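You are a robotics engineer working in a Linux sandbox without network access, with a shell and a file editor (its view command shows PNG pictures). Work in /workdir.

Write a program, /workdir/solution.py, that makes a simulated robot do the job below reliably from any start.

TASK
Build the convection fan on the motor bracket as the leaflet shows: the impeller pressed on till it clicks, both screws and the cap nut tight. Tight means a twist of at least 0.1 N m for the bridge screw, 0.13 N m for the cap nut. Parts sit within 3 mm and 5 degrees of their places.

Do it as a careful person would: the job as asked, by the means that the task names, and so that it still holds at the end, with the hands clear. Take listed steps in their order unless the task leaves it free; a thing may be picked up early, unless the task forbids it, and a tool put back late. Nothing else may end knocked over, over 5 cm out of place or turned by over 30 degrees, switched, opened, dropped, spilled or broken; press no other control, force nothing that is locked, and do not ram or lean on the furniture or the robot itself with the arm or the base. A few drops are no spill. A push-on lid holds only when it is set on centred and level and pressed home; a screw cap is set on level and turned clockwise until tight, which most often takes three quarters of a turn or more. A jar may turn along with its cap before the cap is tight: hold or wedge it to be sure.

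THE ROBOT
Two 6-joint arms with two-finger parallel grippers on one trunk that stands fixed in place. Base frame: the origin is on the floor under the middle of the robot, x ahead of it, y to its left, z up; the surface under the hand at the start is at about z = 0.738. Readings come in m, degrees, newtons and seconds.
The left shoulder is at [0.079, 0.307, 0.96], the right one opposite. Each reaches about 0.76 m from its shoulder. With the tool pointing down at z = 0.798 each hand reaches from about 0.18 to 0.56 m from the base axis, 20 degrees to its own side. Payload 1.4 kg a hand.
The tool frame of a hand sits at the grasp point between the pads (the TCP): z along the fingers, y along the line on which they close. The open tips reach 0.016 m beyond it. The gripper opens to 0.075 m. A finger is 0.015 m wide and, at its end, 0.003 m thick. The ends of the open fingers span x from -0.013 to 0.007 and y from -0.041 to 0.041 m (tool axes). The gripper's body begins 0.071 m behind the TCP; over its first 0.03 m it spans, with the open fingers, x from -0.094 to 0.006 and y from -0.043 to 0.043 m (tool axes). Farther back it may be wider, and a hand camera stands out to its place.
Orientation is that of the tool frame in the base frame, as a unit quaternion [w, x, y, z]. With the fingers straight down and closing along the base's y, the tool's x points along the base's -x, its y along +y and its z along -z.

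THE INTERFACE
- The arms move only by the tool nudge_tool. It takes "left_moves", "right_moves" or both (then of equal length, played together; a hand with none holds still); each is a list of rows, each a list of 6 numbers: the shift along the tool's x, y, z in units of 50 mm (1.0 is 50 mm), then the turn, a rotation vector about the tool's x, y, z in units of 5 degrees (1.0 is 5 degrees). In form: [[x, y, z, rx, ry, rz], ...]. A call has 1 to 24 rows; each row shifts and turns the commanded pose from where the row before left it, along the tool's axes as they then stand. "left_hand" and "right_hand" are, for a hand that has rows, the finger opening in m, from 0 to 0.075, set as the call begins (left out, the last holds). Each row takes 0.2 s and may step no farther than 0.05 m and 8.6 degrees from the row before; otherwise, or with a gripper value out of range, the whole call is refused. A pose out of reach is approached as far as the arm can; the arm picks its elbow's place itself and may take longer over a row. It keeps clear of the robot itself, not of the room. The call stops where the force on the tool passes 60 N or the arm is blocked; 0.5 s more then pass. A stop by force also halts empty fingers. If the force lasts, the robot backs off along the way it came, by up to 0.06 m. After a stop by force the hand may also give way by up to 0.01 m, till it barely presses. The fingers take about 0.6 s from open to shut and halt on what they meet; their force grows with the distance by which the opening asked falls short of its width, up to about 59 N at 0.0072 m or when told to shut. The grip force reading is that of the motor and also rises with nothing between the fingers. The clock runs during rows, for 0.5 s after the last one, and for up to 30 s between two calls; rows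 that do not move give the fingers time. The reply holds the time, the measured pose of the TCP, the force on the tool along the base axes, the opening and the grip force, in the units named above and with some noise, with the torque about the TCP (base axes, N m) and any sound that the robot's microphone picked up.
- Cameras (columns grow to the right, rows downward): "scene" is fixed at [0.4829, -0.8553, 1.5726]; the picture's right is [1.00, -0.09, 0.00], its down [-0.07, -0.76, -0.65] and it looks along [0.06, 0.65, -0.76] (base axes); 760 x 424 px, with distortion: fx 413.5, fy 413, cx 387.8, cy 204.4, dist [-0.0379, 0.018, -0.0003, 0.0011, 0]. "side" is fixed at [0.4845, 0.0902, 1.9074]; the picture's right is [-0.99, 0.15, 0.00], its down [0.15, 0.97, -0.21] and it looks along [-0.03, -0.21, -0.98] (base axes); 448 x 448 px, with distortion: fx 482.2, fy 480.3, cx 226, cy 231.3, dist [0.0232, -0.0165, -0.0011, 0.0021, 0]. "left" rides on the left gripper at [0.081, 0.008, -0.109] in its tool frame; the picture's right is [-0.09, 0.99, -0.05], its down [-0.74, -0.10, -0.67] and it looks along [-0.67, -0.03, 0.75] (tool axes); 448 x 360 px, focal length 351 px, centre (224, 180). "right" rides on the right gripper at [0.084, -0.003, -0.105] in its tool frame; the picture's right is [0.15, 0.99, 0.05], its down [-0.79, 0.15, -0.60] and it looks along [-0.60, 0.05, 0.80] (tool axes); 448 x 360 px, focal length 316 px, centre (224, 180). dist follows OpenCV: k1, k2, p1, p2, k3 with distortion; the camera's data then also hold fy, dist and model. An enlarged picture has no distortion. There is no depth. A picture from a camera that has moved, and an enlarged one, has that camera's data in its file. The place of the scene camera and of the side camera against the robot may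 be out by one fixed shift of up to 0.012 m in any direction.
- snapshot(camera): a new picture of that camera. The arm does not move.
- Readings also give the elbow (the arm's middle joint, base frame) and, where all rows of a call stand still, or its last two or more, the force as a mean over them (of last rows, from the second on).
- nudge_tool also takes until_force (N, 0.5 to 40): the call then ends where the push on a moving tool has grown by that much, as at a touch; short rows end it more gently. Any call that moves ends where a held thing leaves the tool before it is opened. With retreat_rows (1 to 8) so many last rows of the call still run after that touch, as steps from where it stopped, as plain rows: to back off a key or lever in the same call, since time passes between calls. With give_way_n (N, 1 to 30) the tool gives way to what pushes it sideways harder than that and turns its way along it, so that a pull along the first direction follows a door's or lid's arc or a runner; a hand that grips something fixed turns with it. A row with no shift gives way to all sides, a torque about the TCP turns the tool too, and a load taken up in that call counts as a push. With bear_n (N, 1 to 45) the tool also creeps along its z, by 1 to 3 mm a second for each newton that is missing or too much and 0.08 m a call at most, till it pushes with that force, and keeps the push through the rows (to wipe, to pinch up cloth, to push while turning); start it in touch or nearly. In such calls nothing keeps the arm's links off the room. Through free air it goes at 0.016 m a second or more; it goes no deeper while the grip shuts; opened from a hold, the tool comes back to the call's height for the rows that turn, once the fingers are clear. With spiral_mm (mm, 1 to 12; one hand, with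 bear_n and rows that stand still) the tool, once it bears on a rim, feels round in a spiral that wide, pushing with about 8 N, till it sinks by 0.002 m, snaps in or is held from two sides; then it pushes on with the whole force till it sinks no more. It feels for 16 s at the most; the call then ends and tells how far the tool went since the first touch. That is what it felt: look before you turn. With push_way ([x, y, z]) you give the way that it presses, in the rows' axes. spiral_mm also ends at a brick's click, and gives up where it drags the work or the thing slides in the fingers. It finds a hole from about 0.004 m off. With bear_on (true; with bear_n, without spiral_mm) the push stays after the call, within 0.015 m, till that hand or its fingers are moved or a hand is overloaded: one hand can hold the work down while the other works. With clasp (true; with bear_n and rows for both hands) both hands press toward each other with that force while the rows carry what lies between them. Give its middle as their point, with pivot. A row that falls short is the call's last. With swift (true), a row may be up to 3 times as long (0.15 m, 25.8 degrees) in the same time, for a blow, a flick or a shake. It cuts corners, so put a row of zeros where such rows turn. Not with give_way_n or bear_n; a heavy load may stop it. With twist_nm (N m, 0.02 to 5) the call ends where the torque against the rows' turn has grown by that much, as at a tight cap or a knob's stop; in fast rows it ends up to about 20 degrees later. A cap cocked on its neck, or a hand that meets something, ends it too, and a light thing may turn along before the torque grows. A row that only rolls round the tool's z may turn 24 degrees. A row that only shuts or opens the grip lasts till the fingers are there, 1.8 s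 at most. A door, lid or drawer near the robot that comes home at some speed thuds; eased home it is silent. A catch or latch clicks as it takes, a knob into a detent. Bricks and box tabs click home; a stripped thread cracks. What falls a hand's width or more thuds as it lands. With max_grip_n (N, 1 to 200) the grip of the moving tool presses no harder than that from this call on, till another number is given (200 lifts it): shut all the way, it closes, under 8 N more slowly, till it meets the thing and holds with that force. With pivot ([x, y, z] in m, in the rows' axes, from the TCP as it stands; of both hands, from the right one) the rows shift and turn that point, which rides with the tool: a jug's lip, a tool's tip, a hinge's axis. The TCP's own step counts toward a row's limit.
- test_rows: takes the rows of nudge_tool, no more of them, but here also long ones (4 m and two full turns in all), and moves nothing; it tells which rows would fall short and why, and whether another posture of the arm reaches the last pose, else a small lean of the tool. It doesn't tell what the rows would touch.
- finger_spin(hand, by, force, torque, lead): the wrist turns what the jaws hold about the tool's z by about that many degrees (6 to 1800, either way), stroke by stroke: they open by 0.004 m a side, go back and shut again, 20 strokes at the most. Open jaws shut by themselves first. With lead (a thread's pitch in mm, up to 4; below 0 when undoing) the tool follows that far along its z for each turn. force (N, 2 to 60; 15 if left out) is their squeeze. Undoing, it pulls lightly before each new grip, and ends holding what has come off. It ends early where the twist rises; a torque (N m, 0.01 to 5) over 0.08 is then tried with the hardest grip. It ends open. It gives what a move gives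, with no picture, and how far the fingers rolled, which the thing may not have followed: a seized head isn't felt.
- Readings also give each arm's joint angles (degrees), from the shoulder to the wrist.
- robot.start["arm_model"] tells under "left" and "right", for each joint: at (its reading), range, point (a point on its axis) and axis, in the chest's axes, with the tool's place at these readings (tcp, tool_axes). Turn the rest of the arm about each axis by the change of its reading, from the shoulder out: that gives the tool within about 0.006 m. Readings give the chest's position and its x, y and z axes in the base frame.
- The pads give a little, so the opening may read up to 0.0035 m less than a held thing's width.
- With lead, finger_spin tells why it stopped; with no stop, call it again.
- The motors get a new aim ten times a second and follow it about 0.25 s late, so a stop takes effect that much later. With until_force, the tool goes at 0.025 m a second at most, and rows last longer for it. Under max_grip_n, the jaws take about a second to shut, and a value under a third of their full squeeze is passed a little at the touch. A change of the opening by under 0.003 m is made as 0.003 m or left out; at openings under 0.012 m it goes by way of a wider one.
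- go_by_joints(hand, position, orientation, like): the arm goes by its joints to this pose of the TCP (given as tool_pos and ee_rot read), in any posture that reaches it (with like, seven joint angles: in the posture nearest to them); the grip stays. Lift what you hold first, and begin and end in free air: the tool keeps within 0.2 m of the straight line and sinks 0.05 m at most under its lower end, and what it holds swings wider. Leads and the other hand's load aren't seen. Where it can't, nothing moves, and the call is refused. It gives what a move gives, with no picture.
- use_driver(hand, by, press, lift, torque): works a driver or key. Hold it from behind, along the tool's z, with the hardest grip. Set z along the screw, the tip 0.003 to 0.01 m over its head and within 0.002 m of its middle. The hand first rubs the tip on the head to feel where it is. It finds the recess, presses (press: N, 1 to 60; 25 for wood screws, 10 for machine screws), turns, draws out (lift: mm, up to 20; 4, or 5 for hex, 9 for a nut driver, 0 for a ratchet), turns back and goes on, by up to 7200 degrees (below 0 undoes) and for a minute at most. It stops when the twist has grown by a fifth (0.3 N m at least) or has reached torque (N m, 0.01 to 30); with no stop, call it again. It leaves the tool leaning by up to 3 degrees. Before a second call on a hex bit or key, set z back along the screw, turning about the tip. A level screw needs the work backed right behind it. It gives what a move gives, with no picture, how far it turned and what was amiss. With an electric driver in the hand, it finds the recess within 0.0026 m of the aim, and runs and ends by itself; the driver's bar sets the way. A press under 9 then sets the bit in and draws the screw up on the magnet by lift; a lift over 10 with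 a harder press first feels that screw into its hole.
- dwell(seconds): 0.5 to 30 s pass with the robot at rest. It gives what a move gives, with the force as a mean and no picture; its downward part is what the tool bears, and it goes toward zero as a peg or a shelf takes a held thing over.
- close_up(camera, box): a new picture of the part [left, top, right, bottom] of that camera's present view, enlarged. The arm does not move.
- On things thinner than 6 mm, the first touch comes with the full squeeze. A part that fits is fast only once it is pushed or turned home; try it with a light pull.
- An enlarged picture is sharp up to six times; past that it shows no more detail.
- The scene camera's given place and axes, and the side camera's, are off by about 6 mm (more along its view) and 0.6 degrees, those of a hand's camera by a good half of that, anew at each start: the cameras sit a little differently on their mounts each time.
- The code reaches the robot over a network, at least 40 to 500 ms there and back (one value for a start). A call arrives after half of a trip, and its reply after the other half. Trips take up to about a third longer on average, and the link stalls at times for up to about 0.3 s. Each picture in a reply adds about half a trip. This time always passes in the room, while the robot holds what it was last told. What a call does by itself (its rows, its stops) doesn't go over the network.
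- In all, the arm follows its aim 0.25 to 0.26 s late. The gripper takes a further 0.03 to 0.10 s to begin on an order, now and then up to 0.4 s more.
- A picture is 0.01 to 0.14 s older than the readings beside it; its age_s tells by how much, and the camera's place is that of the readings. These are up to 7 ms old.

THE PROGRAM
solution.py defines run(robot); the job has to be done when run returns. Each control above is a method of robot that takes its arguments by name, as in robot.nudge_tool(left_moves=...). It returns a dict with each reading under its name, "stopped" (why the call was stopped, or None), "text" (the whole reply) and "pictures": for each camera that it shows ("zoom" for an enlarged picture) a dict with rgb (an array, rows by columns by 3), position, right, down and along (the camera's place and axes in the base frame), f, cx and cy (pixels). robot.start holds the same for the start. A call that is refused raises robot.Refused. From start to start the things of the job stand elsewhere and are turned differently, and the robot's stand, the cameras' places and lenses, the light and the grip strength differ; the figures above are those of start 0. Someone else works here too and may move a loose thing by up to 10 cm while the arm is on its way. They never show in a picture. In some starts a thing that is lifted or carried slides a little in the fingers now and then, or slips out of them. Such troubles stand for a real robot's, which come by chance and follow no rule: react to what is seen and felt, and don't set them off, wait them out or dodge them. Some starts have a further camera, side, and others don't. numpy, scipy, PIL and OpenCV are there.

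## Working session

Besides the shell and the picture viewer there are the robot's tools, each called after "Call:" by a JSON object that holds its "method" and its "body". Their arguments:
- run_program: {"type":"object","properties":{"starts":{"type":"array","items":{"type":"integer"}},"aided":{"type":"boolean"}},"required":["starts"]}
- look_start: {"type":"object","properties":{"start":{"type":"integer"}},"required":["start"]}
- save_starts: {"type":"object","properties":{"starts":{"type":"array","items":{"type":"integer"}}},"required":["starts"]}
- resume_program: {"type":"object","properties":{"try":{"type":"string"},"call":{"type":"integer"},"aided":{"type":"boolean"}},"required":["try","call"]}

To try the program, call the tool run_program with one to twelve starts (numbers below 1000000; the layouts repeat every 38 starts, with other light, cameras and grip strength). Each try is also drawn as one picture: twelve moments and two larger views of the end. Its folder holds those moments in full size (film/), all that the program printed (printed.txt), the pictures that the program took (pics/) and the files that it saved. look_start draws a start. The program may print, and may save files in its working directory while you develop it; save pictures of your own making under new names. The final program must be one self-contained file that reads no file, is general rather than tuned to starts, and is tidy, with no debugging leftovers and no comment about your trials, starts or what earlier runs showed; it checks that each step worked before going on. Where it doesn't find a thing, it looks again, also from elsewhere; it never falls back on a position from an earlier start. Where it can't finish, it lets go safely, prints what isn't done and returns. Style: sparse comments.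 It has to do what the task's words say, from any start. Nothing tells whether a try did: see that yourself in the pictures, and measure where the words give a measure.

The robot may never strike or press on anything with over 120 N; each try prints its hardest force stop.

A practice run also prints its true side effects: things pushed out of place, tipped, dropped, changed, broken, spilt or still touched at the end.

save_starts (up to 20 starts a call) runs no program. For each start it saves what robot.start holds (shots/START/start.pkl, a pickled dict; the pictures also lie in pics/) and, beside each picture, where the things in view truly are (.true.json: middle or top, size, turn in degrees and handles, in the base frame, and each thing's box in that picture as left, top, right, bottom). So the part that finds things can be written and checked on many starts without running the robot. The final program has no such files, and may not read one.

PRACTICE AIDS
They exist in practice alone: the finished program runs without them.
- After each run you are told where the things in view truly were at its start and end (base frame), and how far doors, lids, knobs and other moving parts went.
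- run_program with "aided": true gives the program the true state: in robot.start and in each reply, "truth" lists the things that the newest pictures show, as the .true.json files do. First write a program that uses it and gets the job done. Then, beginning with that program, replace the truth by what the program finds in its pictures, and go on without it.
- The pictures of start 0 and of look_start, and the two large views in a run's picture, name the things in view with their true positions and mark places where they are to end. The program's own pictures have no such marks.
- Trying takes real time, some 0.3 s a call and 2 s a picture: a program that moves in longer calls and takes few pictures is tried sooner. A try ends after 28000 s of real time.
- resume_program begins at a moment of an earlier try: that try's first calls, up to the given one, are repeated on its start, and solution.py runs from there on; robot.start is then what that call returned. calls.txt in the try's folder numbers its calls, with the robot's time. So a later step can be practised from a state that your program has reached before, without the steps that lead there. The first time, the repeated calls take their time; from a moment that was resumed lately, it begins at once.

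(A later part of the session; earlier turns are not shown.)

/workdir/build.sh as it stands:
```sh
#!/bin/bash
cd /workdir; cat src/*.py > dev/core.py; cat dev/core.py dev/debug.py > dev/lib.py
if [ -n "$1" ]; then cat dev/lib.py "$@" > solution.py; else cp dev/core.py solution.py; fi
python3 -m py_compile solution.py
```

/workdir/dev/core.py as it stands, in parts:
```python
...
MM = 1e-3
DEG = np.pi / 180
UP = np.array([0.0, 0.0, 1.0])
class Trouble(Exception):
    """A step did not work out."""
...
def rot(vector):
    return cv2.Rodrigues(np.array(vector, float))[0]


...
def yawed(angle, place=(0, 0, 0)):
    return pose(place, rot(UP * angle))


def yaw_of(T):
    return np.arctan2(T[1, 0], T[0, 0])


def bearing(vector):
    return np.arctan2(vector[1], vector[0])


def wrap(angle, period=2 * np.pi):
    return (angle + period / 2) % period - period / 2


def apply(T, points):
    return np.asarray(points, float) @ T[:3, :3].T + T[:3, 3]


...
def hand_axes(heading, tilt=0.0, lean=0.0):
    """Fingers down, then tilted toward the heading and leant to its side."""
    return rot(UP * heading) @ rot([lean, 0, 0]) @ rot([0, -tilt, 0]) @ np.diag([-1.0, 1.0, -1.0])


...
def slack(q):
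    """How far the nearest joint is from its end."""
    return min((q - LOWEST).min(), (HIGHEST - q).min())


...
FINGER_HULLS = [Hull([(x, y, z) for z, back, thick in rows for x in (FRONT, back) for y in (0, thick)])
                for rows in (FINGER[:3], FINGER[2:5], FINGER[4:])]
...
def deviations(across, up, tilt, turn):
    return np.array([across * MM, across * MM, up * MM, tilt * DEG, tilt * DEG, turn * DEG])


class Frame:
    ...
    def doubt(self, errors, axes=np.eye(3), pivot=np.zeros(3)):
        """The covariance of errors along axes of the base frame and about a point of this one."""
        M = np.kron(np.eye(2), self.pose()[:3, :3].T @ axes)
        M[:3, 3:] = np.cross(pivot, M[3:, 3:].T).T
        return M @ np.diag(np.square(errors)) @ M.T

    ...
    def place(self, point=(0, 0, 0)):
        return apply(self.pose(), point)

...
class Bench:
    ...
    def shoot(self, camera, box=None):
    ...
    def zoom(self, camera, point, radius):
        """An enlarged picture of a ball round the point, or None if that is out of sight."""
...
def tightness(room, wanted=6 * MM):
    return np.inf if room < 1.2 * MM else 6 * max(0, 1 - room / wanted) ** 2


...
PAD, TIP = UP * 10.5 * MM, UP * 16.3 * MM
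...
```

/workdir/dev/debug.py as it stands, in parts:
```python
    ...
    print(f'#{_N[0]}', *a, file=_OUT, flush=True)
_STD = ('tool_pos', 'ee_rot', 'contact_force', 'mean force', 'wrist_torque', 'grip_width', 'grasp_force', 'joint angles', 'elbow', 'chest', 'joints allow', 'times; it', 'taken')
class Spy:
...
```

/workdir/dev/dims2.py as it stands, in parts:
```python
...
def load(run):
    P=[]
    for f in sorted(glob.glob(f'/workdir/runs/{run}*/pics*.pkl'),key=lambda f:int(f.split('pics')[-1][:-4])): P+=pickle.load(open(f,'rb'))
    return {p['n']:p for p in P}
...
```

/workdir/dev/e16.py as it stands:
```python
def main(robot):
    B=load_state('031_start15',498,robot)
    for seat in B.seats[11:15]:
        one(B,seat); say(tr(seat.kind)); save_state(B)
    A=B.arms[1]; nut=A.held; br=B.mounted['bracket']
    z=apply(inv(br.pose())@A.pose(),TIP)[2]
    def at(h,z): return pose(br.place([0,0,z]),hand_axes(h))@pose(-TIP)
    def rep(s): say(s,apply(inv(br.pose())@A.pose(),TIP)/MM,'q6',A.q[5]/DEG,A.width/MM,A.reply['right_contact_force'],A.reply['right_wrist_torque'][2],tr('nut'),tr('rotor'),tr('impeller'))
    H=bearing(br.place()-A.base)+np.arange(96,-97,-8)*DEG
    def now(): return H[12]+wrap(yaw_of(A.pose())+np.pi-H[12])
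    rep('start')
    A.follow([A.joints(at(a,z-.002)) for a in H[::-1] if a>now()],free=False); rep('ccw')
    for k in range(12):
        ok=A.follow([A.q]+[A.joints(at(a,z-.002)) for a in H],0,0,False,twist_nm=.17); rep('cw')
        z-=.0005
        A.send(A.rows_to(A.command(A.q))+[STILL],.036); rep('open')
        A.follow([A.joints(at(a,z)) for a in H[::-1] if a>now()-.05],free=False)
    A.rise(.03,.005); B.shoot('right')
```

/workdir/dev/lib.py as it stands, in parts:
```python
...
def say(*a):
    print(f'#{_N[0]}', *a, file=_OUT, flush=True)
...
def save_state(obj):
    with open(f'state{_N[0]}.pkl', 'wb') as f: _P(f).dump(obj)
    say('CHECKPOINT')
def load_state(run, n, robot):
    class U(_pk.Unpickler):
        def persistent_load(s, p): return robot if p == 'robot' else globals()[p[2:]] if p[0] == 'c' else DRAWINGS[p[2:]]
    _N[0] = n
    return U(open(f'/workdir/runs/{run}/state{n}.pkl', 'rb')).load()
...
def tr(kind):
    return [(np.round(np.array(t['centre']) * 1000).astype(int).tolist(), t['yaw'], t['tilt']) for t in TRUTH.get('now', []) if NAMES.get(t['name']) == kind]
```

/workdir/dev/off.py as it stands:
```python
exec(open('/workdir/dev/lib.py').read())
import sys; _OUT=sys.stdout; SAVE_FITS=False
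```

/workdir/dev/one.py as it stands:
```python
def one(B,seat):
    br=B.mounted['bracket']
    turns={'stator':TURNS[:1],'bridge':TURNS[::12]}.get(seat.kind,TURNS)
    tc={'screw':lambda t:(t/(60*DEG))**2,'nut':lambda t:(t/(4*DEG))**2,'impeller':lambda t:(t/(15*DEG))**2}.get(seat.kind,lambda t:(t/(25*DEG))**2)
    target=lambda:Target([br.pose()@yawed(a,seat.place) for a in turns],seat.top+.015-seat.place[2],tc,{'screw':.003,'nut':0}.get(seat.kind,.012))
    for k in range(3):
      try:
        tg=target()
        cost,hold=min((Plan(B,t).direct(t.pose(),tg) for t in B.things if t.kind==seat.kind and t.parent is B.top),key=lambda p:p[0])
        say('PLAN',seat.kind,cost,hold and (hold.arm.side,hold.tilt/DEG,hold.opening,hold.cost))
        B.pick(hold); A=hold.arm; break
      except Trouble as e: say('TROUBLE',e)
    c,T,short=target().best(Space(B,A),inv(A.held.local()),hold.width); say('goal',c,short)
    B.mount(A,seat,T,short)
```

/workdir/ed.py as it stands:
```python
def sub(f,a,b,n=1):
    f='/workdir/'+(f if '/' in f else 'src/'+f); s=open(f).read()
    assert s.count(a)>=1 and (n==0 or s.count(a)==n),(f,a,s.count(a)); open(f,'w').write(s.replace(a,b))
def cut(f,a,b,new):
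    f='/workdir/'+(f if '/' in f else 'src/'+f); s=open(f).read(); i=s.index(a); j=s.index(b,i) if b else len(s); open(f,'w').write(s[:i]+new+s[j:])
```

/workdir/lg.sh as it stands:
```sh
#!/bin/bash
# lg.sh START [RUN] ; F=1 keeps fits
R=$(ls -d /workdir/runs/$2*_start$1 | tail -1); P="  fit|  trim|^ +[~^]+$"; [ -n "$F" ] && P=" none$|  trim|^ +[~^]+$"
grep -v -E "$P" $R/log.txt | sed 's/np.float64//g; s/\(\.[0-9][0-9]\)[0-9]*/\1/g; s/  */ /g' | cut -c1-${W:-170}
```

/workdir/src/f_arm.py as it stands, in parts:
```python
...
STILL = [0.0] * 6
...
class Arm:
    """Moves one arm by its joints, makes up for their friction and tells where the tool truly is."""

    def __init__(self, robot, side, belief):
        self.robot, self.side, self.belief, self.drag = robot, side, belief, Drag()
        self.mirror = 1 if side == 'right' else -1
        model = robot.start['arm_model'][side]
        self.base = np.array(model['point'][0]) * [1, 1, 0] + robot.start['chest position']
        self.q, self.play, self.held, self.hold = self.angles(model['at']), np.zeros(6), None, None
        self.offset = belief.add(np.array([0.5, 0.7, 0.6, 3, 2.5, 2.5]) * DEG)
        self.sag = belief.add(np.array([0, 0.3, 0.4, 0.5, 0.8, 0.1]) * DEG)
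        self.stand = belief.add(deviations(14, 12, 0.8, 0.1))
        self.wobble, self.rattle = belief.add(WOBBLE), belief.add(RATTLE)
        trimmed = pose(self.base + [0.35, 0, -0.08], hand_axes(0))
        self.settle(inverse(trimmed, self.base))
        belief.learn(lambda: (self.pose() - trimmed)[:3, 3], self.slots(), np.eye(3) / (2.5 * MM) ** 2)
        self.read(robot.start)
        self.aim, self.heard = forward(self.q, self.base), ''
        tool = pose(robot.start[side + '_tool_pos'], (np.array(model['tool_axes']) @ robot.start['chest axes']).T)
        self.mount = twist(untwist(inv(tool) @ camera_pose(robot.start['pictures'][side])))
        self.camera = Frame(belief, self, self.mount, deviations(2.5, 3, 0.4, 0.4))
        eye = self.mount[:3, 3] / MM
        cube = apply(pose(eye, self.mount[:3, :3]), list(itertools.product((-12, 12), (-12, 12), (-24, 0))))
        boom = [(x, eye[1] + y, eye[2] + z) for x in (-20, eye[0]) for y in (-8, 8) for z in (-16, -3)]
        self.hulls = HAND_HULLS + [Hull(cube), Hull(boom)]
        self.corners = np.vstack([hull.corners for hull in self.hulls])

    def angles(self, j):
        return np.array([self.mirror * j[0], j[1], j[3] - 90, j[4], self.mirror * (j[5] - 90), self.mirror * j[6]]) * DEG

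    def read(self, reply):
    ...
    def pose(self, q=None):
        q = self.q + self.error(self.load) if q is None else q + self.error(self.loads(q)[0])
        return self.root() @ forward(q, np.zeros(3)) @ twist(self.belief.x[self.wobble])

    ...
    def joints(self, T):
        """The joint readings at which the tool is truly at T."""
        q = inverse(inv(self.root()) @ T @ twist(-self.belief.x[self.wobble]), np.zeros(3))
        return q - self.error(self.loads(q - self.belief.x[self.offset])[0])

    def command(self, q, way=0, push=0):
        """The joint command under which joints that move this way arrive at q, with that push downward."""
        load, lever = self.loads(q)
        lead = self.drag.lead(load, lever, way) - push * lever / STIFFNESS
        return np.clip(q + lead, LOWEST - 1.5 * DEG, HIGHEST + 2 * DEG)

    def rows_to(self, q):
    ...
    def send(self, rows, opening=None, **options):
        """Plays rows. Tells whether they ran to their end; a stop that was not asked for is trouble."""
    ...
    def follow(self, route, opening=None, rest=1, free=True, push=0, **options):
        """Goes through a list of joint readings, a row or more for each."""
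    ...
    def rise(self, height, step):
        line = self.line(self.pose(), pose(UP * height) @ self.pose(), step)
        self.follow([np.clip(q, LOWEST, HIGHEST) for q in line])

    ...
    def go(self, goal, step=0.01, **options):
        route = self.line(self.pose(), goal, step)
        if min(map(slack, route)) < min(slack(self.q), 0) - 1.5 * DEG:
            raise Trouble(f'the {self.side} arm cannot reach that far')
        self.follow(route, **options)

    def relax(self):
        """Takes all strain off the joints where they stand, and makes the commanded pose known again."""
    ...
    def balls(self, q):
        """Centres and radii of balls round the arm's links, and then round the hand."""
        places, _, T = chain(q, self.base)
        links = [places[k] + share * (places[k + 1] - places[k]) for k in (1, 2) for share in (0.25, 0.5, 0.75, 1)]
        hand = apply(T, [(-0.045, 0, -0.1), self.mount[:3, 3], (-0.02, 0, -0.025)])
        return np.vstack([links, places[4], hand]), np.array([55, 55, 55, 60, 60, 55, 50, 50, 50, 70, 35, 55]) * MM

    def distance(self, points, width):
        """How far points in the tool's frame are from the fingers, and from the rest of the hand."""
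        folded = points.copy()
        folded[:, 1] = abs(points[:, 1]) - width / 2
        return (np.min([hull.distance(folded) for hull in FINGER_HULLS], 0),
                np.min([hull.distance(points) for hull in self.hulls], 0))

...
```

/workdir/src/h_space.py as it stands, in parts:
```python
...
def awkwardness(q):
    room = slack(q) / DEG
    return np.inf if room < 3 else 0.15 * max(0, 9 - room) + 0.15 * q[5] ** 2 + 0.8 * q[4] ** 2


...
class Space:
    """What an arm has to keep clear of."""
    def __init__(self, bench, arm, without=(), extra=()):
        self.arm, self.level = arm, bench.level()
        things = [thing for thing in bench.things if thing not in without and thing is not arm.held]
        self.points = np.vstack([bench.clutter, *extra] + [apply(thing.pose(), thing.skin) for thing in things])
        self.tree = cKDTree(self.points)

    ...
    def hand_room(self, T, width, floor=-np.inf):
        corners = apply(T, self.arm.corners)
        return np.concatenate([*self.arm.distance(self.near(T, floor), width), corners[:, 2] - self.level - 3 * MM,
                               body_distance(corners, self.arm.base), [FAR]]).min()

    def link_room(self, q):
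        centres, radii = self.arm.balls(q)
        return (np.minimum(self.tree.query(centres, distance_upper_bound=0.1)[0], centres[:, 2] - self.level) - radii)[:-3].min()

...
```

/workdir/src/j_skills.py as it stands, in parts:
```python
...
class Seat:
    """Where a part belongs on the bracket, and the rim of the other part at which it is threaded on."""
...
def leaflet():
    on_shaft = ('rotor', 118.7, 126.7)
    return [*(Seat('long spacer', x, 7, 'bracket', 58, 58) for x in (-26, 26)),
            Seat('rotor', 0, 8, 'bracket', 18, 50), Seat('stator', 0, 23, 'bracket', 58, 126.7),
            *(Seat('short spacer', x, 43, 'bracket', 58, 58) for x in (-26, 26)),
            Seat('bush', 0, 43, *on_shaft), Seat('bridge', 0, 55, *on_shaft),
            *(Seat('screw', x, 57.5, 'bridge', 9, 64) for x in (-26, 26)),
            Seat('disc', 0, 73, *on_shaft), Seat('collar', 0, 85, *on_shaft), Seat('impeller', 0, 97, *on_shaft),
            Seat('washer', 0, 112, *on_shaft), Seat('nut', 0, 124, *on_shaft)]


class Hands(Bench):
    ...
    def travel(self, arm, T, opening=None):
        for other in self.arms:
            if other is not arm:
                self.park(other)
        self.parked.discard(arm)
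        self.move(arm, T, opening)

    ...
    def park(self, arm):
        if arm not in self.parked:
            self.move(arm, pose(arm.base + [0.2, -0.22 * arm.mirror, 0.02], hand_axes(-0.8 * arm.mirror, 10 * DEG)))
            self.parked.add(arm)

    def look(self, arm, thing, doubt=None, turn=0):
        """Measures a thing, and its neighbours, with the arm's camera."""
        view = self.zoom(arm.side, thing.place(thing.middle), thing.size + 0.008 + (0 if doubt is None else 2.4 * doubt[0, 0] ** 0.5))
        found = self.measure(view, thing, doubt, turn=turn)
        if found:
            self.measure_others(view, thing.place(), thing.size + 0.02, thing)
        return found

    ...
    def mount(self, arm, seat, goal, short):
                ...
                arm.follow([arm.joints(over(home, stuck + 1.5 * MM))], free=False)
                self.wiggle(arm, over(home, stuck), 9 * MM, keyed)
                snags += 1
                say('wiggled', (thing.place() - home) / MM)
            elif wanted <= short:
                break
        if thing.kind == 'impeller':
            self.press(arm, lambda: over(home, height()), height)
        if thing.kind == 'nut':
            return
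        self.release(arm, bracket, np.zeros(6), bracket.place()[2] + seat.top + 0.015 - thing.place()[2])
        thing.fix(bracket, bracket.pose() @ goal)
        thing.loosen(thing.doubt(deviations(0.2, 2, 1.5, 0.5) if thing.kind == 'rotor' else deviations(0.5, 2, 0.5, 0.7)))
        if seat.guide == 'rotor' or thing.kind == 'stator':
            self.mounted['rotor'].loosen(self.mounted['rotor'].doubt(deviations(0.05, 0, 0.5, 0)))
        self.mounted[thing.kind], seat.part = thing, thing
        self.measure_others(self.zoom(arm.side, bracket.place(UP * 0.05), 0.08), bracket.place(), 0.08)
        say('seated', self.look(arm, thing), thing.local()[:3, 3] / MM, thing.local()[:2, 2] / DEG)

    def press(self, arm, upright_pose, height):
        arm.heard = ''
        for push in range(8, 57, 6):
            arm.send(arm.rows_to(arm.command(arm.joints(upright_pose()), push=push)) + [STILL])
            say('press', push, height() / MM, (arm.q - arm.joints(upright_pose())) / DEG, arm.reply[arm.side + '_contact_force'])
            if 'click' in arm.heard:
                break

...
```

View /workdir/runs/032_start15/film.png

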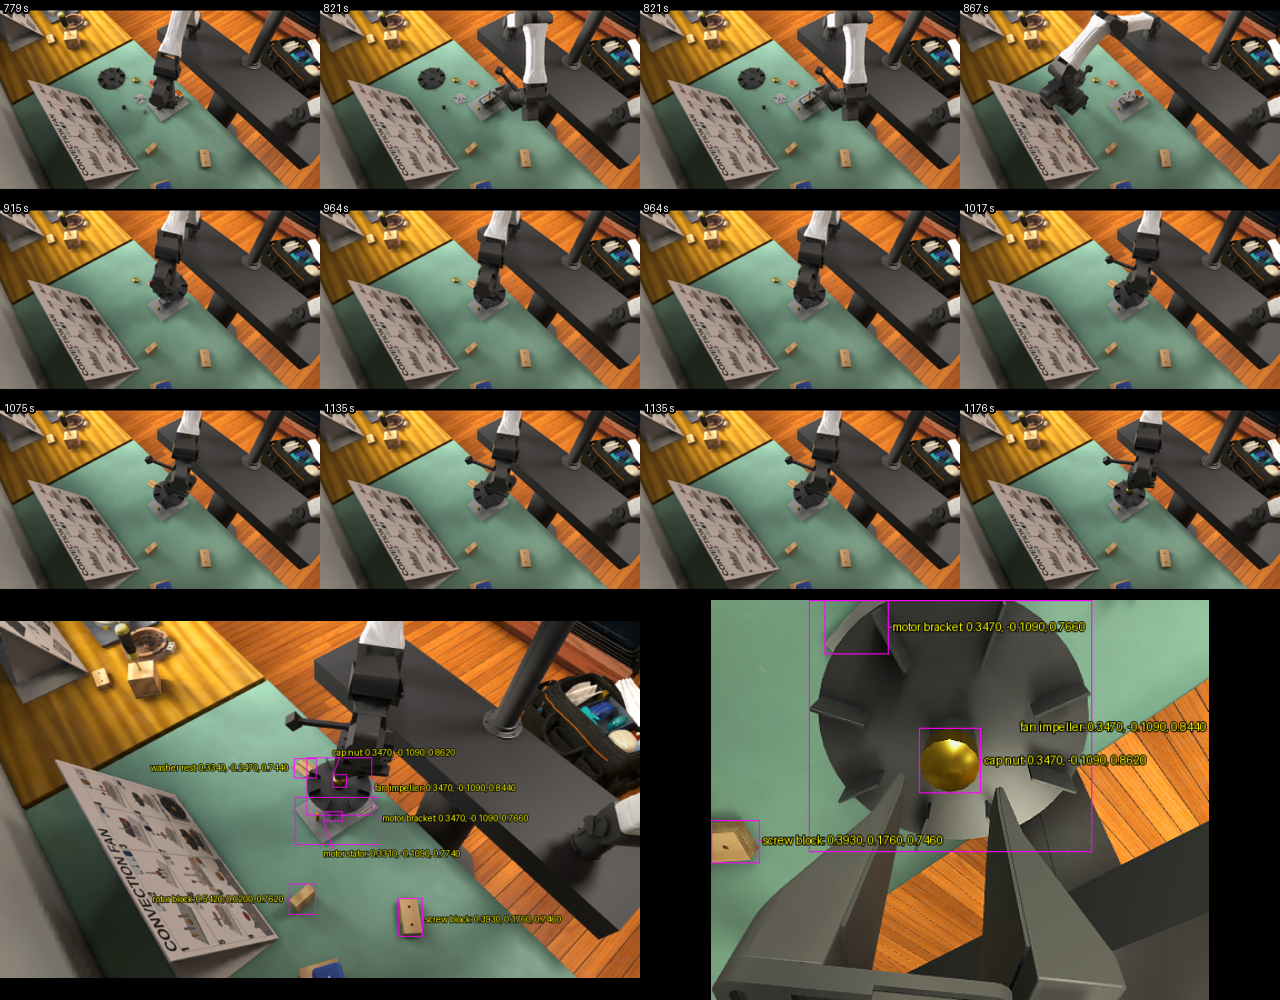

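```bash
cd /workdir && python3 - <<'E'
from ed import *
sub('f_arm.py',"""        self.corners = np.vstack([hull.corners for hull in self.hulls])
""","""        self.corners = np.vstack([hull.corners for hull in self.hulls])
        self.skin = np.vstack([np.linspace(a, b, 7) for hull in self.hulls + FINGER_HULLS
                               for a, b in itertools.combinations(hull.corners, 2)])
""")
sub('f_arm.py',"""    def distance(self, points, width):
""","""    def surface(self, q):
        \"\"\"Points on the links and on the shut hand.\"\"\"
        centres, radii = self.balls(q)
        ways = np.array([way for way in itertools.product((-1, 0, 1), repeat=3) if any(way)])
        links = centres[:-3, None] + radii[:-3, None, None] * ways / norm(ways, axis=1)[:, None]
        return np.vstack([*links, apply(self.pose(q), np.vstack([self.skin, self.skin * [1, -1, 1]]))])

    def distance(self, points, width):
""")
sub('h_space.py',"""        self.points = np.vstack([bench.clutter, *extra] + [apply(thing.pose(), thing.skin) for thing in things])
""","""        arms = [other.surface(other.q) for other in bench.arms if other is not arm and other.busy]
        self.points = np.vstack([bench.clutter, *extra, *arms] + [apply(thing.pose(), thing.skin) for thing in things])
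""")
sub('f_arm.py',"""tells where the tool truly is.\"\"\"
""","""tells where the tool truly is.\"\"\"
    busy = False
""")
sub('j_skills.py',"""            if other is not arm:
                self.park(other)""","""            if other is not arm and not other.busy:
                self.park(other)""")
sub('j_skills.py',"Seat('nut', 0, 124,","Seat('nut', 0, 121,")
sub('j_skills.py',"""        if thing.kind == 'nut':
            return
""","")
sub('j_skills.py',"if 'click' in arm.heard:","if 'click' in arm.heard or 'snap' in arm.heard:")
E
./build.sh; cat > /tmp/t.py <<'E'
exec(open('/workdir/dev/off.py').read())
B=load_state('032_start15',581,None)
L,R=B.arms; br=B.mounted['bracket']; imp=B.mounted['impeller']
P=_pk.load(open('/workdir/runs/032_start15/pics0.pkl','rb'))
print([(p['cam'],cv2.imdecode(p['png'],1).shape,round(p['f'])) for p in P[-4:]])
for site in [(0.347,-0.109),(0.35,0),(0.43,-0.1),(0.46,-0.3)]:
  br.T[:2,3]=site; B.things=[t for t in B.things if t.kind!='nut']
  tool=pose(br.place(UP*.119),hand_axes(0))@pose(-TIP); sp=Space(B,L,(imp,)); res=[]
  for side,tilt,roll in itertools.product((-45,0,45),(45,55,65,75),(-90,-60,0,60,90)):
    a=bearing(L.base-br.place())+side*DEG
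    tip=br.place(UP*.106)+rot(UP*a)[:,0]*.053
    T=pose(tip,hand_axes(a+np.pi-side*DEG*.5,tilt*DEG)@rot(UP*roll*DEG))@pose(-TIP)
    q=L.joints(T)
    if awkwardness(q)==np.inf: continue
    room=sp.room(q,0)
    if room<.008: continue
    s2=Space(B,R,extra=[L.surface(q)])
    def free(turn):
        M=yawed(turn,br.place())@pose(-br.place())@tool
        return slack(R.joints(M))>2*DEG and s2.hand_room(M,.035,apply(M,TIP)[2]+.012)>.012 and s2.link_room(R.joints(M))>0
    turns=R.joints(tool)[5]-np.arange(-104,105,8)*DEG
    res.append((side,tilt,roll,round(room*1e3),round(slack(q)/DEG),''.join('.#'[not free(t)] for t in turns)))
  print(site,len(res))
  for r in sorted(res,key=lambda r:r[-1].count('#'))[:6]: print(r)
E
python3 /tmp/t.py
```

```text
[('right', (360, 448, 3), 1074), ('right', (360, 448, 3), 944), ('right', (360, 448, 3), 1130), ('right', (360, 448, 3), 325)]Traceback (most recent call last):
  File "/tmp/t.py", line 17, in <module>
    s2=Space(B,R,extra=[L.surface(q)])
                        ~~~~~~~~~^^^
  File "<string>", line 784, in surface
AttributeError: 'Arm' object has no attribute 'skin'
```

```bash
cd /workdir && python3 - <<'E'
from ed import *
sub('f_arm.py',"""        self.skin = np.vstack([np.linspace(a, b, 7) for hull in self.hulls + FINGER_HULLS
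                               for a, b in itertools.combinations(hull.corners, 2)])
""","")
sub('f_arm.py',"""        return np.vstack([*links, apply(self.pose(q), np.vstack([self.skin, self.skin * [1, -1, 1]]))])
""","""        hand = np.vstack([np.linspace(a, b, 7) for hull in self.hulls + FINGER_HULLS
                          for a, b in itertools.combinations(hull.corners, 2)])
        return np.vstack([*links, apply(self.pose(q), np.vstack([hand, hand * [1, -1, 1]]))])
""")
E
./build.sh; python3 /tmp/t.py
```

```text
[('right', (360, 448, 3), 1074), ('right', (360, 448, 3), 944), ('right', (360, 448, 3), 1130), ('right', (360, 448, 3), 325)]
(0.347, -0.109) 36
(-45, 65, -90, 25, 39, '...........................')
(-45, 65, 90, 25, 11, '...........................')
(-45, 75, -90, 25, 19, '...........................')
(-45, 75, 90, 13, 4, '...........................')
(-45, 75, -60, 25, 23, '......#....#...............')
(0, 75, 60, 13, 4, '##.........................')
(0.35, 0) 31
(-45, 65, -90, 18, 22, '...........................')
(-45, 65, 90, 20, 6, '...........................')
(-45, 75, -90, 17, 10, '...........................')
(-45, 75, -60, 25, 15, '......#....................')
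(45, 55, 60, 11, 29, '####.......................')
(0, 65, 60, 25, 4, '######.....................')
(0.43, -0.1) 58
(-45, 65, -90, 25, 45, '...........................')
(-45, 65, 90, 25, 11, '...........................')
(-45, 75, -90, 25, 25, '...........................')
(-45, 75, 90, 25, 12, '...........................')
(0, 65, -90, 25, 27, '...........................')
(0, 65, 90, 25, 28, '...........................')
(0.46, -0.3) 53
(-45, 65, -90, 25, 31, '...........................')
(-45, 65, 90, 25, 13, '...........................')
(-45, 75, -90, 25, 35, '...........................')
(-45, 75, 90, 25, 18, '...........................')
(0, 65, -90, 25, 26, '...........................')
(0, 65, 90, 25, 29, '...........................')
```

```bash
cd /workdir && cat >> src/j_skills.py <<'E'
    def wedge(self, arm):
        """Puts shut fingertips between two vanes of the impeller, so that the rotor cannot turn along."""
        impeller = self.mounted['impeller']
        space, toward = Space(self, arm, (impeller,)), bearing(arm.base - impeller.place())

        def at(gap, tilt, roll, lift=0.0):
            gap += wrap(yaw_of(impeller.pose()) + np.pi / 8 - gap, np.pi / 4)
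            axes = hand_axes(np.pi + (gap + toward) / 2, tilt) @ rot(UP * roll)
            return pose(impeller.place() + rot(UP * gap) @ [0.053, 0, 0.011 + lift], axes) @ pose(-TIP)

        def cost(way):
            return 2 * (way[0] - toward + 0.5) ** 2 + 9 * (way[1] - 65 * DEG) ** 2 + (way[2] > 0) + sum(
                awkwardness(q) + tightness(space.room(q, 0), 0.02) for q in (arm.joints(at(*way, h)) for h in (0, 0.05)))
        first = toward + wrap(yaw_of(impeller.pose()) + np.pi / 8 - toward, np.pi / 4)
        way = min(itertools.product(first + np.arange(-1, 2) * np.pi / 4, np.array([55, 65, 75]) * DEG,
                                    np.array([-90, 90]) * DEG), key=cost)
        say('wedge', np.array(way) / DEG, toward / DEG, cost(way))
        self.travel(arm, at(*way, 0.05), 0.003)
        arm.relax()
        for lift in (0.022, 0):
            if not self.look(arm, impeller, impeller.doubt(deviations(0.5, 0.3, 0.3, 4)), np.pi):
                raise Trouble('the impeller cannot be made out')
            arm.go(at(*way, lift), 5 * MM)
        arm.busy = True

E
cat > dev/e17.py <<'E'
def main(robot):
    B=load_state('032_start15',581,robot)
    seat=B.seats[14]; seat.place[2]=.121
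    one(B,seat); say(tr(seat.kind)); save_state(B)
    L,A=B.arms; br=B.mounted['bracket']
    B.wedge(L); say('tip',apply(inv(B.mounted['impeller'].pose())@L.pose(),TIP)/MM); B.zoom('scene',br.place(UP*.1),.1)
    def at(h,z): return pose(br.place([0,0,z]),hand_axes(h))@pose(-TIP)
    def rep(s): say(s,apply(inv(br.pose())@A.pose(),TIP)/MM,'q6',A.q[5]/DEG,A.reply['right_contact_force'],A.reply['right_wrist_torque'][2],A.reply['left_contact_force'],tr('nut'),tr('rotor'),tr('bracket'))
    H=bearing(br.place()-A.base)+np.arange(96,-97,-8)*DEG
    def now(): return H[12]+wrap(yaw_of(A.pose())+np.pi-H[12])
    z=.119
    B.travel(A,at(H[0],z+.03),.036); B.look(A,seat.part); A.relax(); A.go(at(H[0],z),.004)
    rep('start'); save_state(B); stops=0
    for k in range(18):
        ok=A.follow([A.q]+[A.joints(at(a,z)) for a in H],0,0,False,twist_nm=.17); rep('cw')
        stops=0 if ok else stops+1
        A.send(A.rows_to(A.command(A.q))+[STILL],.036); rep('open')
        if stops==3: break
        A.follow([A.joints(at(a,z)) for a in H[::-1] if a>now()-.05],free=False)
    B.zoom('scene',br.place(UP*.1),.1)
    A.rise(.03,.005); B.shoot('right')
E
./build.sh dev/one.py dev/e17.py
```

```text
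(no output)
```

Call:
{"method": "resume_program", "body": {"try": "032_start15", "call": 581, "aided": true}}

```text
start 15: the program ran to its end; ended at 1017 s after 26 calls; force stops 1, the hardest at 64 N; side effects: cf rotor block was pushed out of place; picture: runs/033_start15/film.png
truly, at the start (base frame, m): motor bracket middle [0.346, -0.109, 0.766], turned 178.0 degrees; long spacer middle [0.263, -0.356, 0.745], turned -176.0 degrees; short spacer middle [0.51, -0.101, 0.743], turned -133.0 degrees; long spacer middle [0.516, 0.11, 0.745], turned 119.0 degrees; short spacer middle [0.317, 0.14, 0.743], turned -38.0 degrees; motor rotor middle [0.552, -0.17, 0.797], turned 16.0 degrees; motor stator middle [0.407, 0.014, 0.752], turned -174.0 degrees; thrust bush middle [0.293, 0.034, 0.743], turned 10.0 degrees; bearing bridge middle [0.364, 0.075, 0.742], turned -173.0 degrees; cooling disc middle [0.432, -0.215, 0.743], turned -45.0 degrees; shaft collar middle [0.518, -0.22, 0.743], turned -88.0 degrees; fiber washer middle [0.337, -0.251, 0.752], turned 82.0 degrees; bridge screw middle [0.456, -0.143, 0.741], turned -6.0 degrees; bridge screw middle [0.508, 0.141, 0.741], turned 141.0 degrees; fan impeller middle [0.475, -0.4, 0.746], turned -159.0 degrees; cap nut middle [0.388, -0.313, 0.746], turned -105.0 degrees
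truly, at the end (base frame, m): motor bracket middle [0.347, -0.109, 0.766], turned 177.0 degrees; short spacer middle [0.373, -0.11, 0.786], turned -84.0 degrees; motor rotor middle [0.347, -0.109, 0.804], turned 42.0 degrees; motor stator middle [0.331, -0.109, 0.774], turned 177.0 degrees; bearing bridge middle [0.347, -0.109, 0.796], turned 178.0 degrees; cooling disc middle [0.347, -0.109, 0.816], turned -3.0 degrees; shaft collar middle [0.347, -0.109, 0.828], turned -68.0 degrees; fiber washer middle [0.347, -0.109, 0.836], turned 110.0 degrees; bridge screw middle [0.321, -0.108, 0.802], turned 28.0 degrees; bridge screw middle [0.373, -0.11, 0.797], turned -64.0 degrees; fan impeller middle [0.551, -0.035, 0.746], turned 107.0 degrees; cap nut middle [0.347, -0.109, 0.867], turned -77.0 degrees; washer rest middle [0.333, -0.242, 0.744], turned -83.0 degrees; screw block middle [0.393, 0.176, 0.746], turned -126.0 degrees; rotor block middle [0.603, 0.111, 0.762], turned 91.0 degrees; electric cross screwdriver middle [0.618, 0.191, 0.896], turned -112.0 degrees
truly, parts that move: return box right lid wing turns from 90 (shut) to 0 (open) degrees: 0 at the start, 0 to 0 on the way, 0 at the end; return box lid flap turns from 90 (shut) to 0 (open) degrees: 0 at the start, 0 to 0 on the way, 0 at the end; return box lid turns from 90 (shut) to 0 (open) degrees: 0 at the start, 0 to 0 on the way, 0 at the end; return box right back ear turns from 90 (shut) to 0 (open) degrees: 0 at the start, 0 to 0 on the way, 0 at the end; return box back wall turns from 90 (shut) to 0 (open) degrees: -0 at the start, -0 to -0 on the way, -0 at the end; return box left lid wing turns from 90 (shut) to 0 (open) degrees: 0 at the start, 0 to 0 on the way, 0 at the end; way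 bar (green end pushed in: it drives in; red: o slides from -5 (shut) to 5 (open) mm: 5 at the start, 5 to 5 on the way, 5 at the end
EXC ine 1633, in main
    B.wedge(L); say('tip',apply(inv(B.mounted['impeller'].pose())@L.pose(),TIP)/MM); B.zoom('scene',br.place(UP*.1),.1)
    ~~~~~~~^^^
  File "solution.py", line 1508, in wedge
    raise Trouble('the impeller cannot be made out')
<run_path>.Trouble: the impeller cannot be made out
```

```bash
cd /workdir && F=1 W=200 ./lg.sh 15 033 | head -50
```

```text
#581 PLAN nut 0.00 ('right', (0.0), (0.04), (0.00))
#582 REPLY nudge_tool None ['stops so far: 1, the hardest at 64 N']
#583 fit right nut score 0.84 n 92 share 1.00 strain 0.3 d [-0.55 0.67 -0.07] [-0.02 -0.01 -0. ]
#584 REPLY go_by_joints None ['stops so far: 1, the hardest at 64 N']
#585 REPLY nudge_tool None ['stops so far: 1, the hardest at 64 N']
#586 fit right nut score 0.67 n 100 share 1.00 strain 2.9 d [-0.09 -1.2 -0.07] [-0.04 0.02 -0.07]
#586 fit right nut score 0.68 n 100 share 1.00 strain 0.6 d [-0.08 -1.27 -0.09] [-0.03 0.02 -0.02]
#587 REPLY nudge_tool None ['stops so far: 1, the hardest at 64 N']
#587 pick miss [ 0.25 0.47 -0.47]
#588 REPLY nudge_tool None ['stops so far: 1, the hardest at 64 N']
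#588 width 25.3 55.8
#589 REPLY nudge_tool None ['stops so far: 1, the hardest at 64 N']
#589 goal 0.00 0.0
#590 REPLY nudge_tool None ['stops so far: 1, the hardest at 64 N']
#591 fit right nut score 0.78 n 67 share 0.66 strain 0.3 d [0.37 0.13 0.04] [ 0.18 -0.37 -0. ]
#591 fit right nut score 0.78 n 67 share 0.66 strain 0.0 d [ 0.49 0.2 -0.16] [ 0.21 -0.45 -0. ]
#591 fit right impeller score 0.17 n 224 share 0.18 strain 3.7 d [ 1.55 -0.69 0.19] [ 0.03 -0.1 -0.07]
#591 fit right washer score 0.36 n 49 share 0.43 strain 0.3 d [-0.29 -0.19 -0.31] [ 0.03 0.07 -0. ]
#592 REPLY go_by_joints None ['stops so far: 1, the hardest at 64 N']
#593 REPLY nudge_tool None ['stops so far: 1, the hardest at 64 N']
#594 fit right nut score 0.75 n 68 share 0.64 strain 0.0 d [ 0.03 0.02 -0.04] [ 0.03 -0.03 -0. ]
#594 fit right nut score 0.73 n 67 share 0.63 strain 0.0 d [ 0.15 0.09 -0.22] [ 0.1 -0.16 -0. ]
#594 fit right impeller score 0.26 n 83 share 0.06 strain 5.4 d [ 0.16 -1.88 -0.04] [-0.03 0.04 -0.26]
#594 fit right washer score 0.33 n 53 share 0.43 strain 5.9 d [1.61 0.33 1.27] [ 0.01 -0.1 -0.03]
#595 REPLY nudge_tool None ['stops so far: 1, the hardest at 64 N']
#596 REPLY nudge_tool None ['stops so far: 1, the hardest at 64 N']
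#596 peck nut 0 [-1.23 -0.88 -4. ] [0.6, -0.2, -0.4]
#597 REPLY nudge_tool None ['stops so far: 1, the hardest at 64 N']
#597 slide -3.0 [-0.47 -0.01 -0.65] [1.0, -0.5, 6.0]
#598 REPLY nudge_tool None ['stops so far: 1, the hardest at 64 N']
#599 REPLY nudge_tool None ['stops so far: 1, the hardest at 64 N']
#600 REPLY nudge_tool None ['stops so far: 1, the hardest at 64 N']
#601 fit right bracket score 0.90 n 23 share 0.07 strain 0.3 d [-0.02 -0.52 -0.11] [-0.06 0. 0.01]
#602 fit right nut score 0.60 n 104 share 1.00 strain 0.6 d [ 0.33 -0.39 1.02] [-0.16 0.04 -0.02]
#602 fit right impeller score 0.19 n 169 share 0.12 strain 2.7 d [-0.63 0.47 -0.4 ] [0.02 0.06 0.14]
#602 seated True [ -0.09 0.08 121.9 ] [-0.04 -0.14]
#602 [([347, -109, 867], -77.0, 0)]
#602 CHECKPOINT
#602 wedge [ 79.09 55. -90. ] 124.87 1.42
#603 REPLY nudge_tool None ['stops so far: 1, the hardest at 64 N']
#604 REPLY nudge_tool None ['stops so far: 1, the hardest at 64 N']
#605 REPLY nudge_tool None ['stops so far: 1, the hardest at 64 N']
#606 REPLY go_by_joints None ['stops so far: 1, the hardest at 64 N']
#607 fit left impeller score 0.11 n 369 share 0.53 strain 3.5 d [-1.5 -1.51 0.2 ] [ 0. 0.08 -0.24]
#607 fit left impeller score 0.12 n 365 share 0.53 strain 0.3 d [ 0.64 0.2 -0.06] [-0.03 -0.03 -5.4 ]
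#607 Traceback (most recent call last):
 File "solution.py", line 1570, in run
 try: main(Spy(robot))
 File "solution.py", line 1633, in main
 B.wedge(L); say('tip',apply(inv(B.mounted['impeller'].pose())@L.pose(),TIP)/MM); B.zoom('scene',br.place(UP*.1),.1)
```

View /workdir/runs/033_start15/film.png

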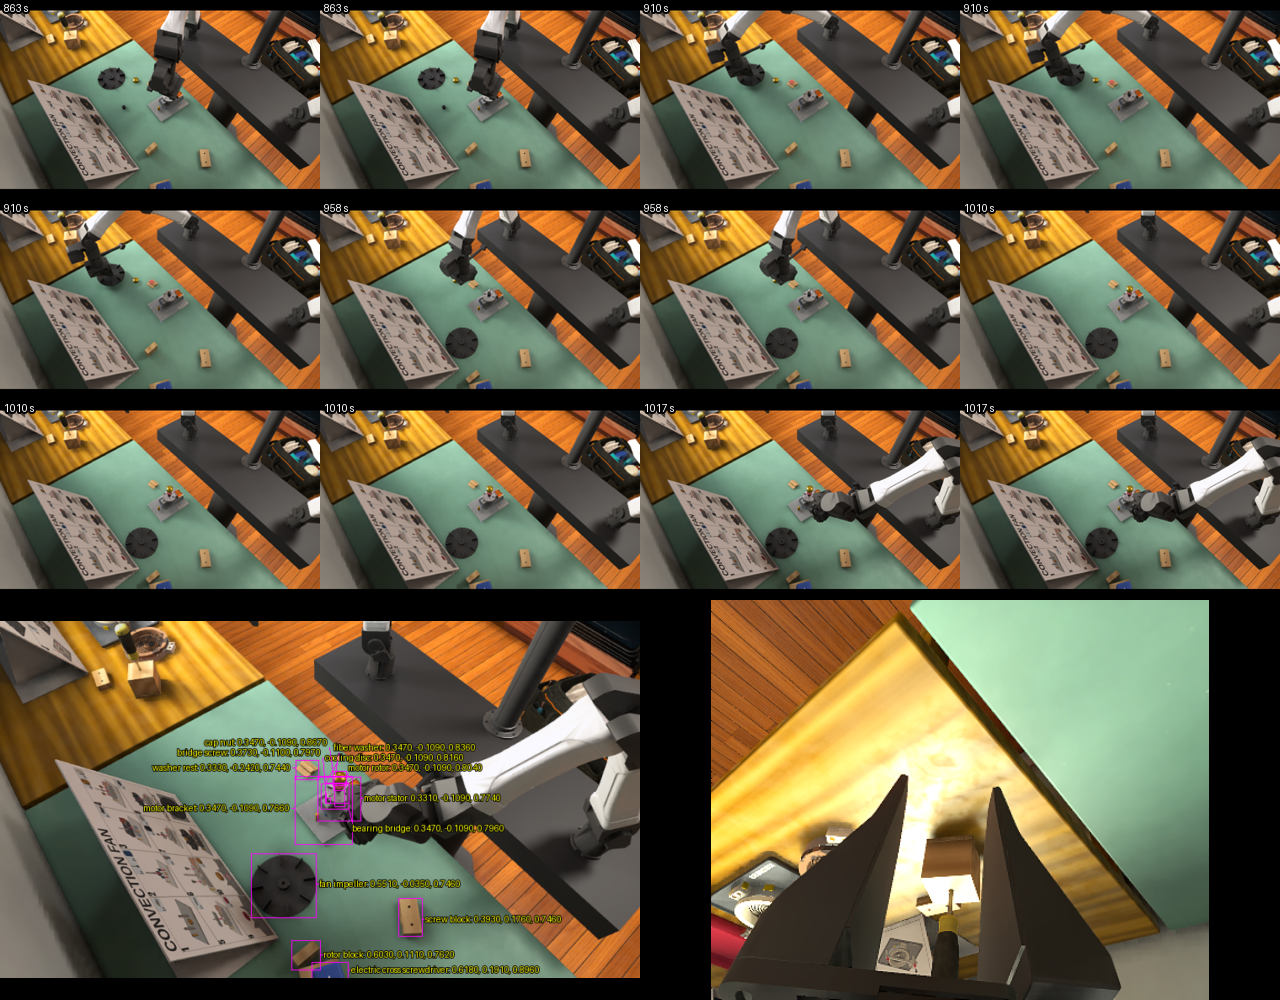

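```bash
cd /workdir && ls runs/033_start15/film runs/033_start15/pics | head -40; diff <(cut -d' ' -f1-5 runs/032_start15/calls.txt) <(cut -d' ' -f1-5 runs/033_start15/calls.txt) | head -8; sed -n '519,545p' runs/033_start15/calls.txt | tr '\n' ';'; echo; sed -n '519,545p' runs/032_start15/calls.txt | tr '\n' ';'
```

```text
runs/033_start15/film:
00_863s.png
01_863s.png
02_910s.png
03_910s.png
04_910s.png
05_958s.png
06_958s.png
07_1010s.png
08_1010s.png
09_1010s.png
10_1017s.png
11_1017s.png

runs/033_start15/pics:
644_zoom.json
644_zoom.png
646_zoom.json
646_zoom.png
649_zoom.json
649_zoom.png
654_zoom.json
654_zoom.png
657_zoom.json
657_zoom.png
664_zoom.json
664_zoom.png
665_zoom.json
665_zoom.png
671_zoom.json
671_zoom.png
515,535c515,535
< 515 888.8 s nudge_tool
< 516 890.3 s nudge_tool
< 517 891.3 s nudge_tool
< 518 892.4 s nudge_tool
< 519 895.0 s nudge_tool
< 520 895.1 s close_up
< 521 895.5 s close_up
519 895.1 s nudge_tool;520 895.2 s close_up;521 895.6 s close_up;522 900.6 s nudge_tool;523 900.7 s snapshot;524 901.7 s go_by_joints;525 903.2 s nudge_tool;526 903.3 s snapshot;527 905.8 s nudge_tool;528 907.4 s nudge_tool;529 909.7 s nudge_tool;530 914.8 s nudge_tool;531 914.9 s close_up;532 916.0 s go_by_joints;533 917.4 s nudge_tool;534 917.5 s close_up;535 918.9 s nudge_tool;536 920.0 s nudge_tool;537 921.2 s nudge_tool;538 922.4 s nudge_tool;539 924.3 s nudge_tool;540 926.1 s nudge_tool;541 927.7 s nudge_tool;542 928.6 s nudge_tool;543 929.6 s nudge_tool;544 930.5 s nudge_tool;545 931.5 s nudge_tool;
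519 895.0 s nudge_tool;520 895.1 s close_up;521 895.5 s close_up;522 900.5 s nudge_tool;523 900.6 s snapshot;524 901.6 s go_by_joints;525 903.1 s nudge_tool;526 903.2 s snapshot;527 905.7 s nudge_tool;528 907.3 s nudge_tool;529 909.6 s nudge_tool;530 914.7 s nudge_tool;531 914.8 s close_up;532 915.9 s go_by_joints;533 917.3 s nudge_tool;534 917.4 s close_up;535 918.8 s nudge_tool;536 920.0 s nudge_tool;537 921.1 s nudge_tool;538 922.3 s nudge_tool;539 924.2 s nudge_tool;540 926.0 s nudge_tool;541 927.8 s nudge_tool;542 928.7 s nudge_tool;543 929.7 s nudge_tool;544 930.6 s nudge_tool;545 931.6 s nudge_tool;
```

```bash
cd /workdir && python3 - <<'E'
from PIL import Image
a=[Image.open(f'runs/033_start15/film/{n}') for n in ('02_910s.png','03_910s.png','04_910s.png','05_958s.png')]
print(a[0].size)
w,h=a[0].size
m=Image.new('RGB',(1200,900))
for k,i in enumerate(a): m.paste(i.crop((int(w*.18),int(h*.15),int(w*.62),int(h*.75))).resize((600,450),Image.BICUBIC),(k%2*600,k//2*450))
m.save('pics/m.png')
E
paste <(sed -n '545,582p' runs/033_start15/calls.txt) <(sed -n '545,582p' runs/032_start15/calls.txt) | awk '{printf "%s:%.1f ", $1, $2-$6}'
```

```text
(640, 400)
545:-0.1 546:-0.1 547:0.0 548:-0.1 549:-0.1 550:0.0 551:0.0 552:0.0 553:0.1 554:0.1 555:0.1 556:0.1 557:0.1 558:0.2 559:0.2 560:0.2 561:0.3 562:0.2 563:0.2 564:0.3 565:0.2 566:0.3 567:0.2 568:0.3 569:0.2 570:0.2 571:0.2 572:0.2 573:0.3 574:0.2 575:0.2 576:0.2 577:0.2 578:0.2 579:0.3 580:0.2 581:0.2 582:0.0 
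```

View /workdir/pics/m.png

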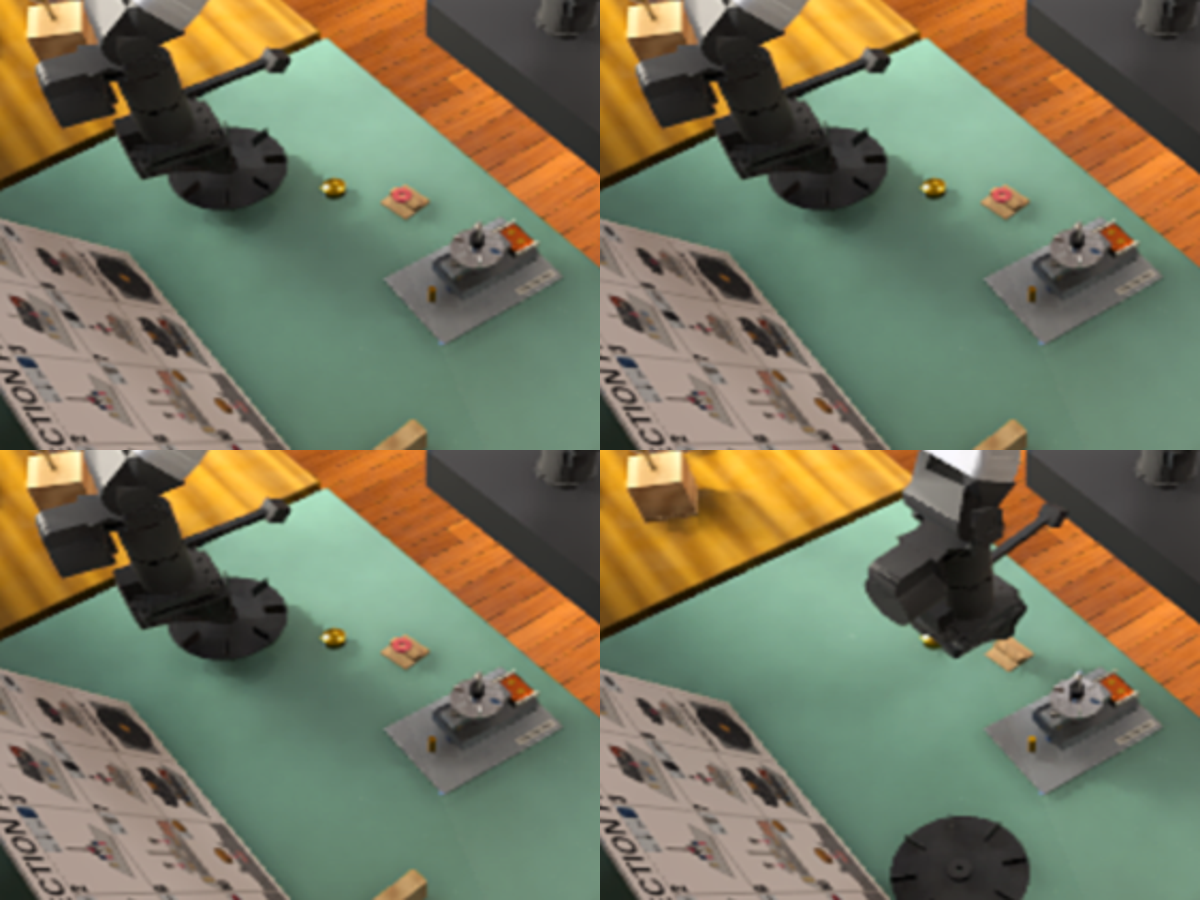

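```bash
cd /workdir && python3 - <<'E'
from ed import *
sub('dev/e17.py',"""    B=load_state('032_start15',581,robot)
    seat=B.seats[14]; seat.place[2]=.121
    one(B,seat); say(tr(seat.kind)); save_state(B)
""","""    B=load_state('031_start15',498,robot)
    B.seats[14].place[2]=.121
    for seat in B.seats[11:15]:
        one(B,seat); say(tr(seat.kind)); save_state(B)
""")
sub('dev/debug.py',"'times; it', 'taken')","'times; it', 'taken', 'stops so far')")
E
./build.sh dev/one.py dev/e17.py
```

```text
(no output)
```

Call:
{"method": "resume_program", "body": {"try": "031_start15", "call": 498, "aided": true}}

```text
start 15: the program ran to its end; ended at 1220 s after 192 calls; force stops 0; side effects: the hand isn't clear of cf impeller; picture: runs/034_start15/film.png
truly, at the start (base frame, m): motor bracket middle [0.346, -0.109, 0.766], turned 178.0 degrees; long spacer middle [0.263, -0.356, 0.745], turned -176.0 degrees; short spacer middle [0.51, -0.101, 0.743], turned -133.0 degrees; long spacer middle [0.516, 0.11, 0.745], turned 119.0 degrees; short spacer middle [0.317, 0.14, 0.743], turned -38.0 degrees; motor rotor middle [0.552, -0.17, 0.797], turned 16.0 degrees; motor stator middle [0.407, 0.014, 0.752], turned -174.0 degrees; thrust bush middle [0.293, 0.034, 0.743], turned 10.0 degrees; bearing bridge middle [0.364, 0.075, 0.742], turned -173.0 degrees; cooling disc middle [0.432, -0.215, 0.743], turned -45.0 degrees; shaft collar middle [0.518, -0.22, 0.743], turned -88.0 degrees; fiber washer middle [0.337, -0.251, 0.752], turned 82.0 degrees; bridge screw middle [0.456, -0.143, 0.741], turned -6.0 degrees; bridge screw middle [0.508, 0.141, 0.741], turned 141.0 degrees; fan impeller middle [0.475, -0.4, 0.746], turned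 -159.0 degrees; cap nut middle [0.388, -0.313, 0.746], turned -105.0 degrees
truly, at the end (base frame, m): motor bracket middle [0.347, -0.109, 0.766], turned 177.0 degrees; long spacer middle [0.373, -0.111, 0.752], turned -123.0 degrees; motor rotor middle [0.348, -0.109, 0.804], turned -138.0 degrees; motor stator middle [0.331, -0.109, 0.774], turned 177.0 degrees; bearing bridge middle [0.347, -0.109, 0.796], turned 178.0 degrees; cooling disc middle [0.348, -0.109, 0.816], turned -179.0 degrees; bridge screw middle [0.321, -0.108, 0.802], turned 29.0 degrees; fan impeller middle [0.348, -0.109, 0.844], turned 72.0 degrees; cap nut middle [0.348, -0.109, 0.861], turned 116.0 degrees; rotor block middle [0.542, 0.02, 0.762], turned 95.0 degrees; washer rest middle [0.335, -0.247, 0.744], turned -81.0 degrees; screw block middle [0.393, 0.176, 0.746], turned -126.0 degrees; way bar (green end pushed in: it drives in; red: o middle [0.613, 0.193, 0.846], slid to 0.005 (shut -0.005, open 0.005); electric cross screwdriver middle [0.618, 0.191, 0.896], turned -112.0 degrees; electric cross screwdriver shaft middle [0.618, 0.191, 0.792], turned to 0.0 degrees (shut 0.0, open 360.0); tool block middle [0.619, 0.191, 0.772], turned -112.0 degrees
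truly, parts that move: return box right lid wing turns from 90 (shut) to 0 (open) degrees: 0 at the start, 0 to 0 on the way, 0 at the end; return box lid flap turns from 90 (shut) to 0 (open) degrees: 0 at the start, 0 to 0 on the way, 0 at the end; return box lid turns from 90 (shut) to 0 (open) degrees: 0 at the start, 0 to 0 on the way, 0 at the end; return box right back ear turns from 90 (shut) to 0 (open) degrees: 0 at the start, 0 to 0 on the way, 0 at the end; return box back wall turns from 90 (shut) to 0 (open) degrees: -0 at the start, -0 to -0 on the way, -0 at the end; way bar (green end pushed in: it drives in; red: o slides from -5 (shut) to 5 (open) mm: 5 at the start, 5 to 5 on the way, 5 at the end; electric cross screwdriver shaft turns from 0 (shut) to 360 (open) degrees: 0 at the start, 0 to 0 on the way, 0 at the end
```

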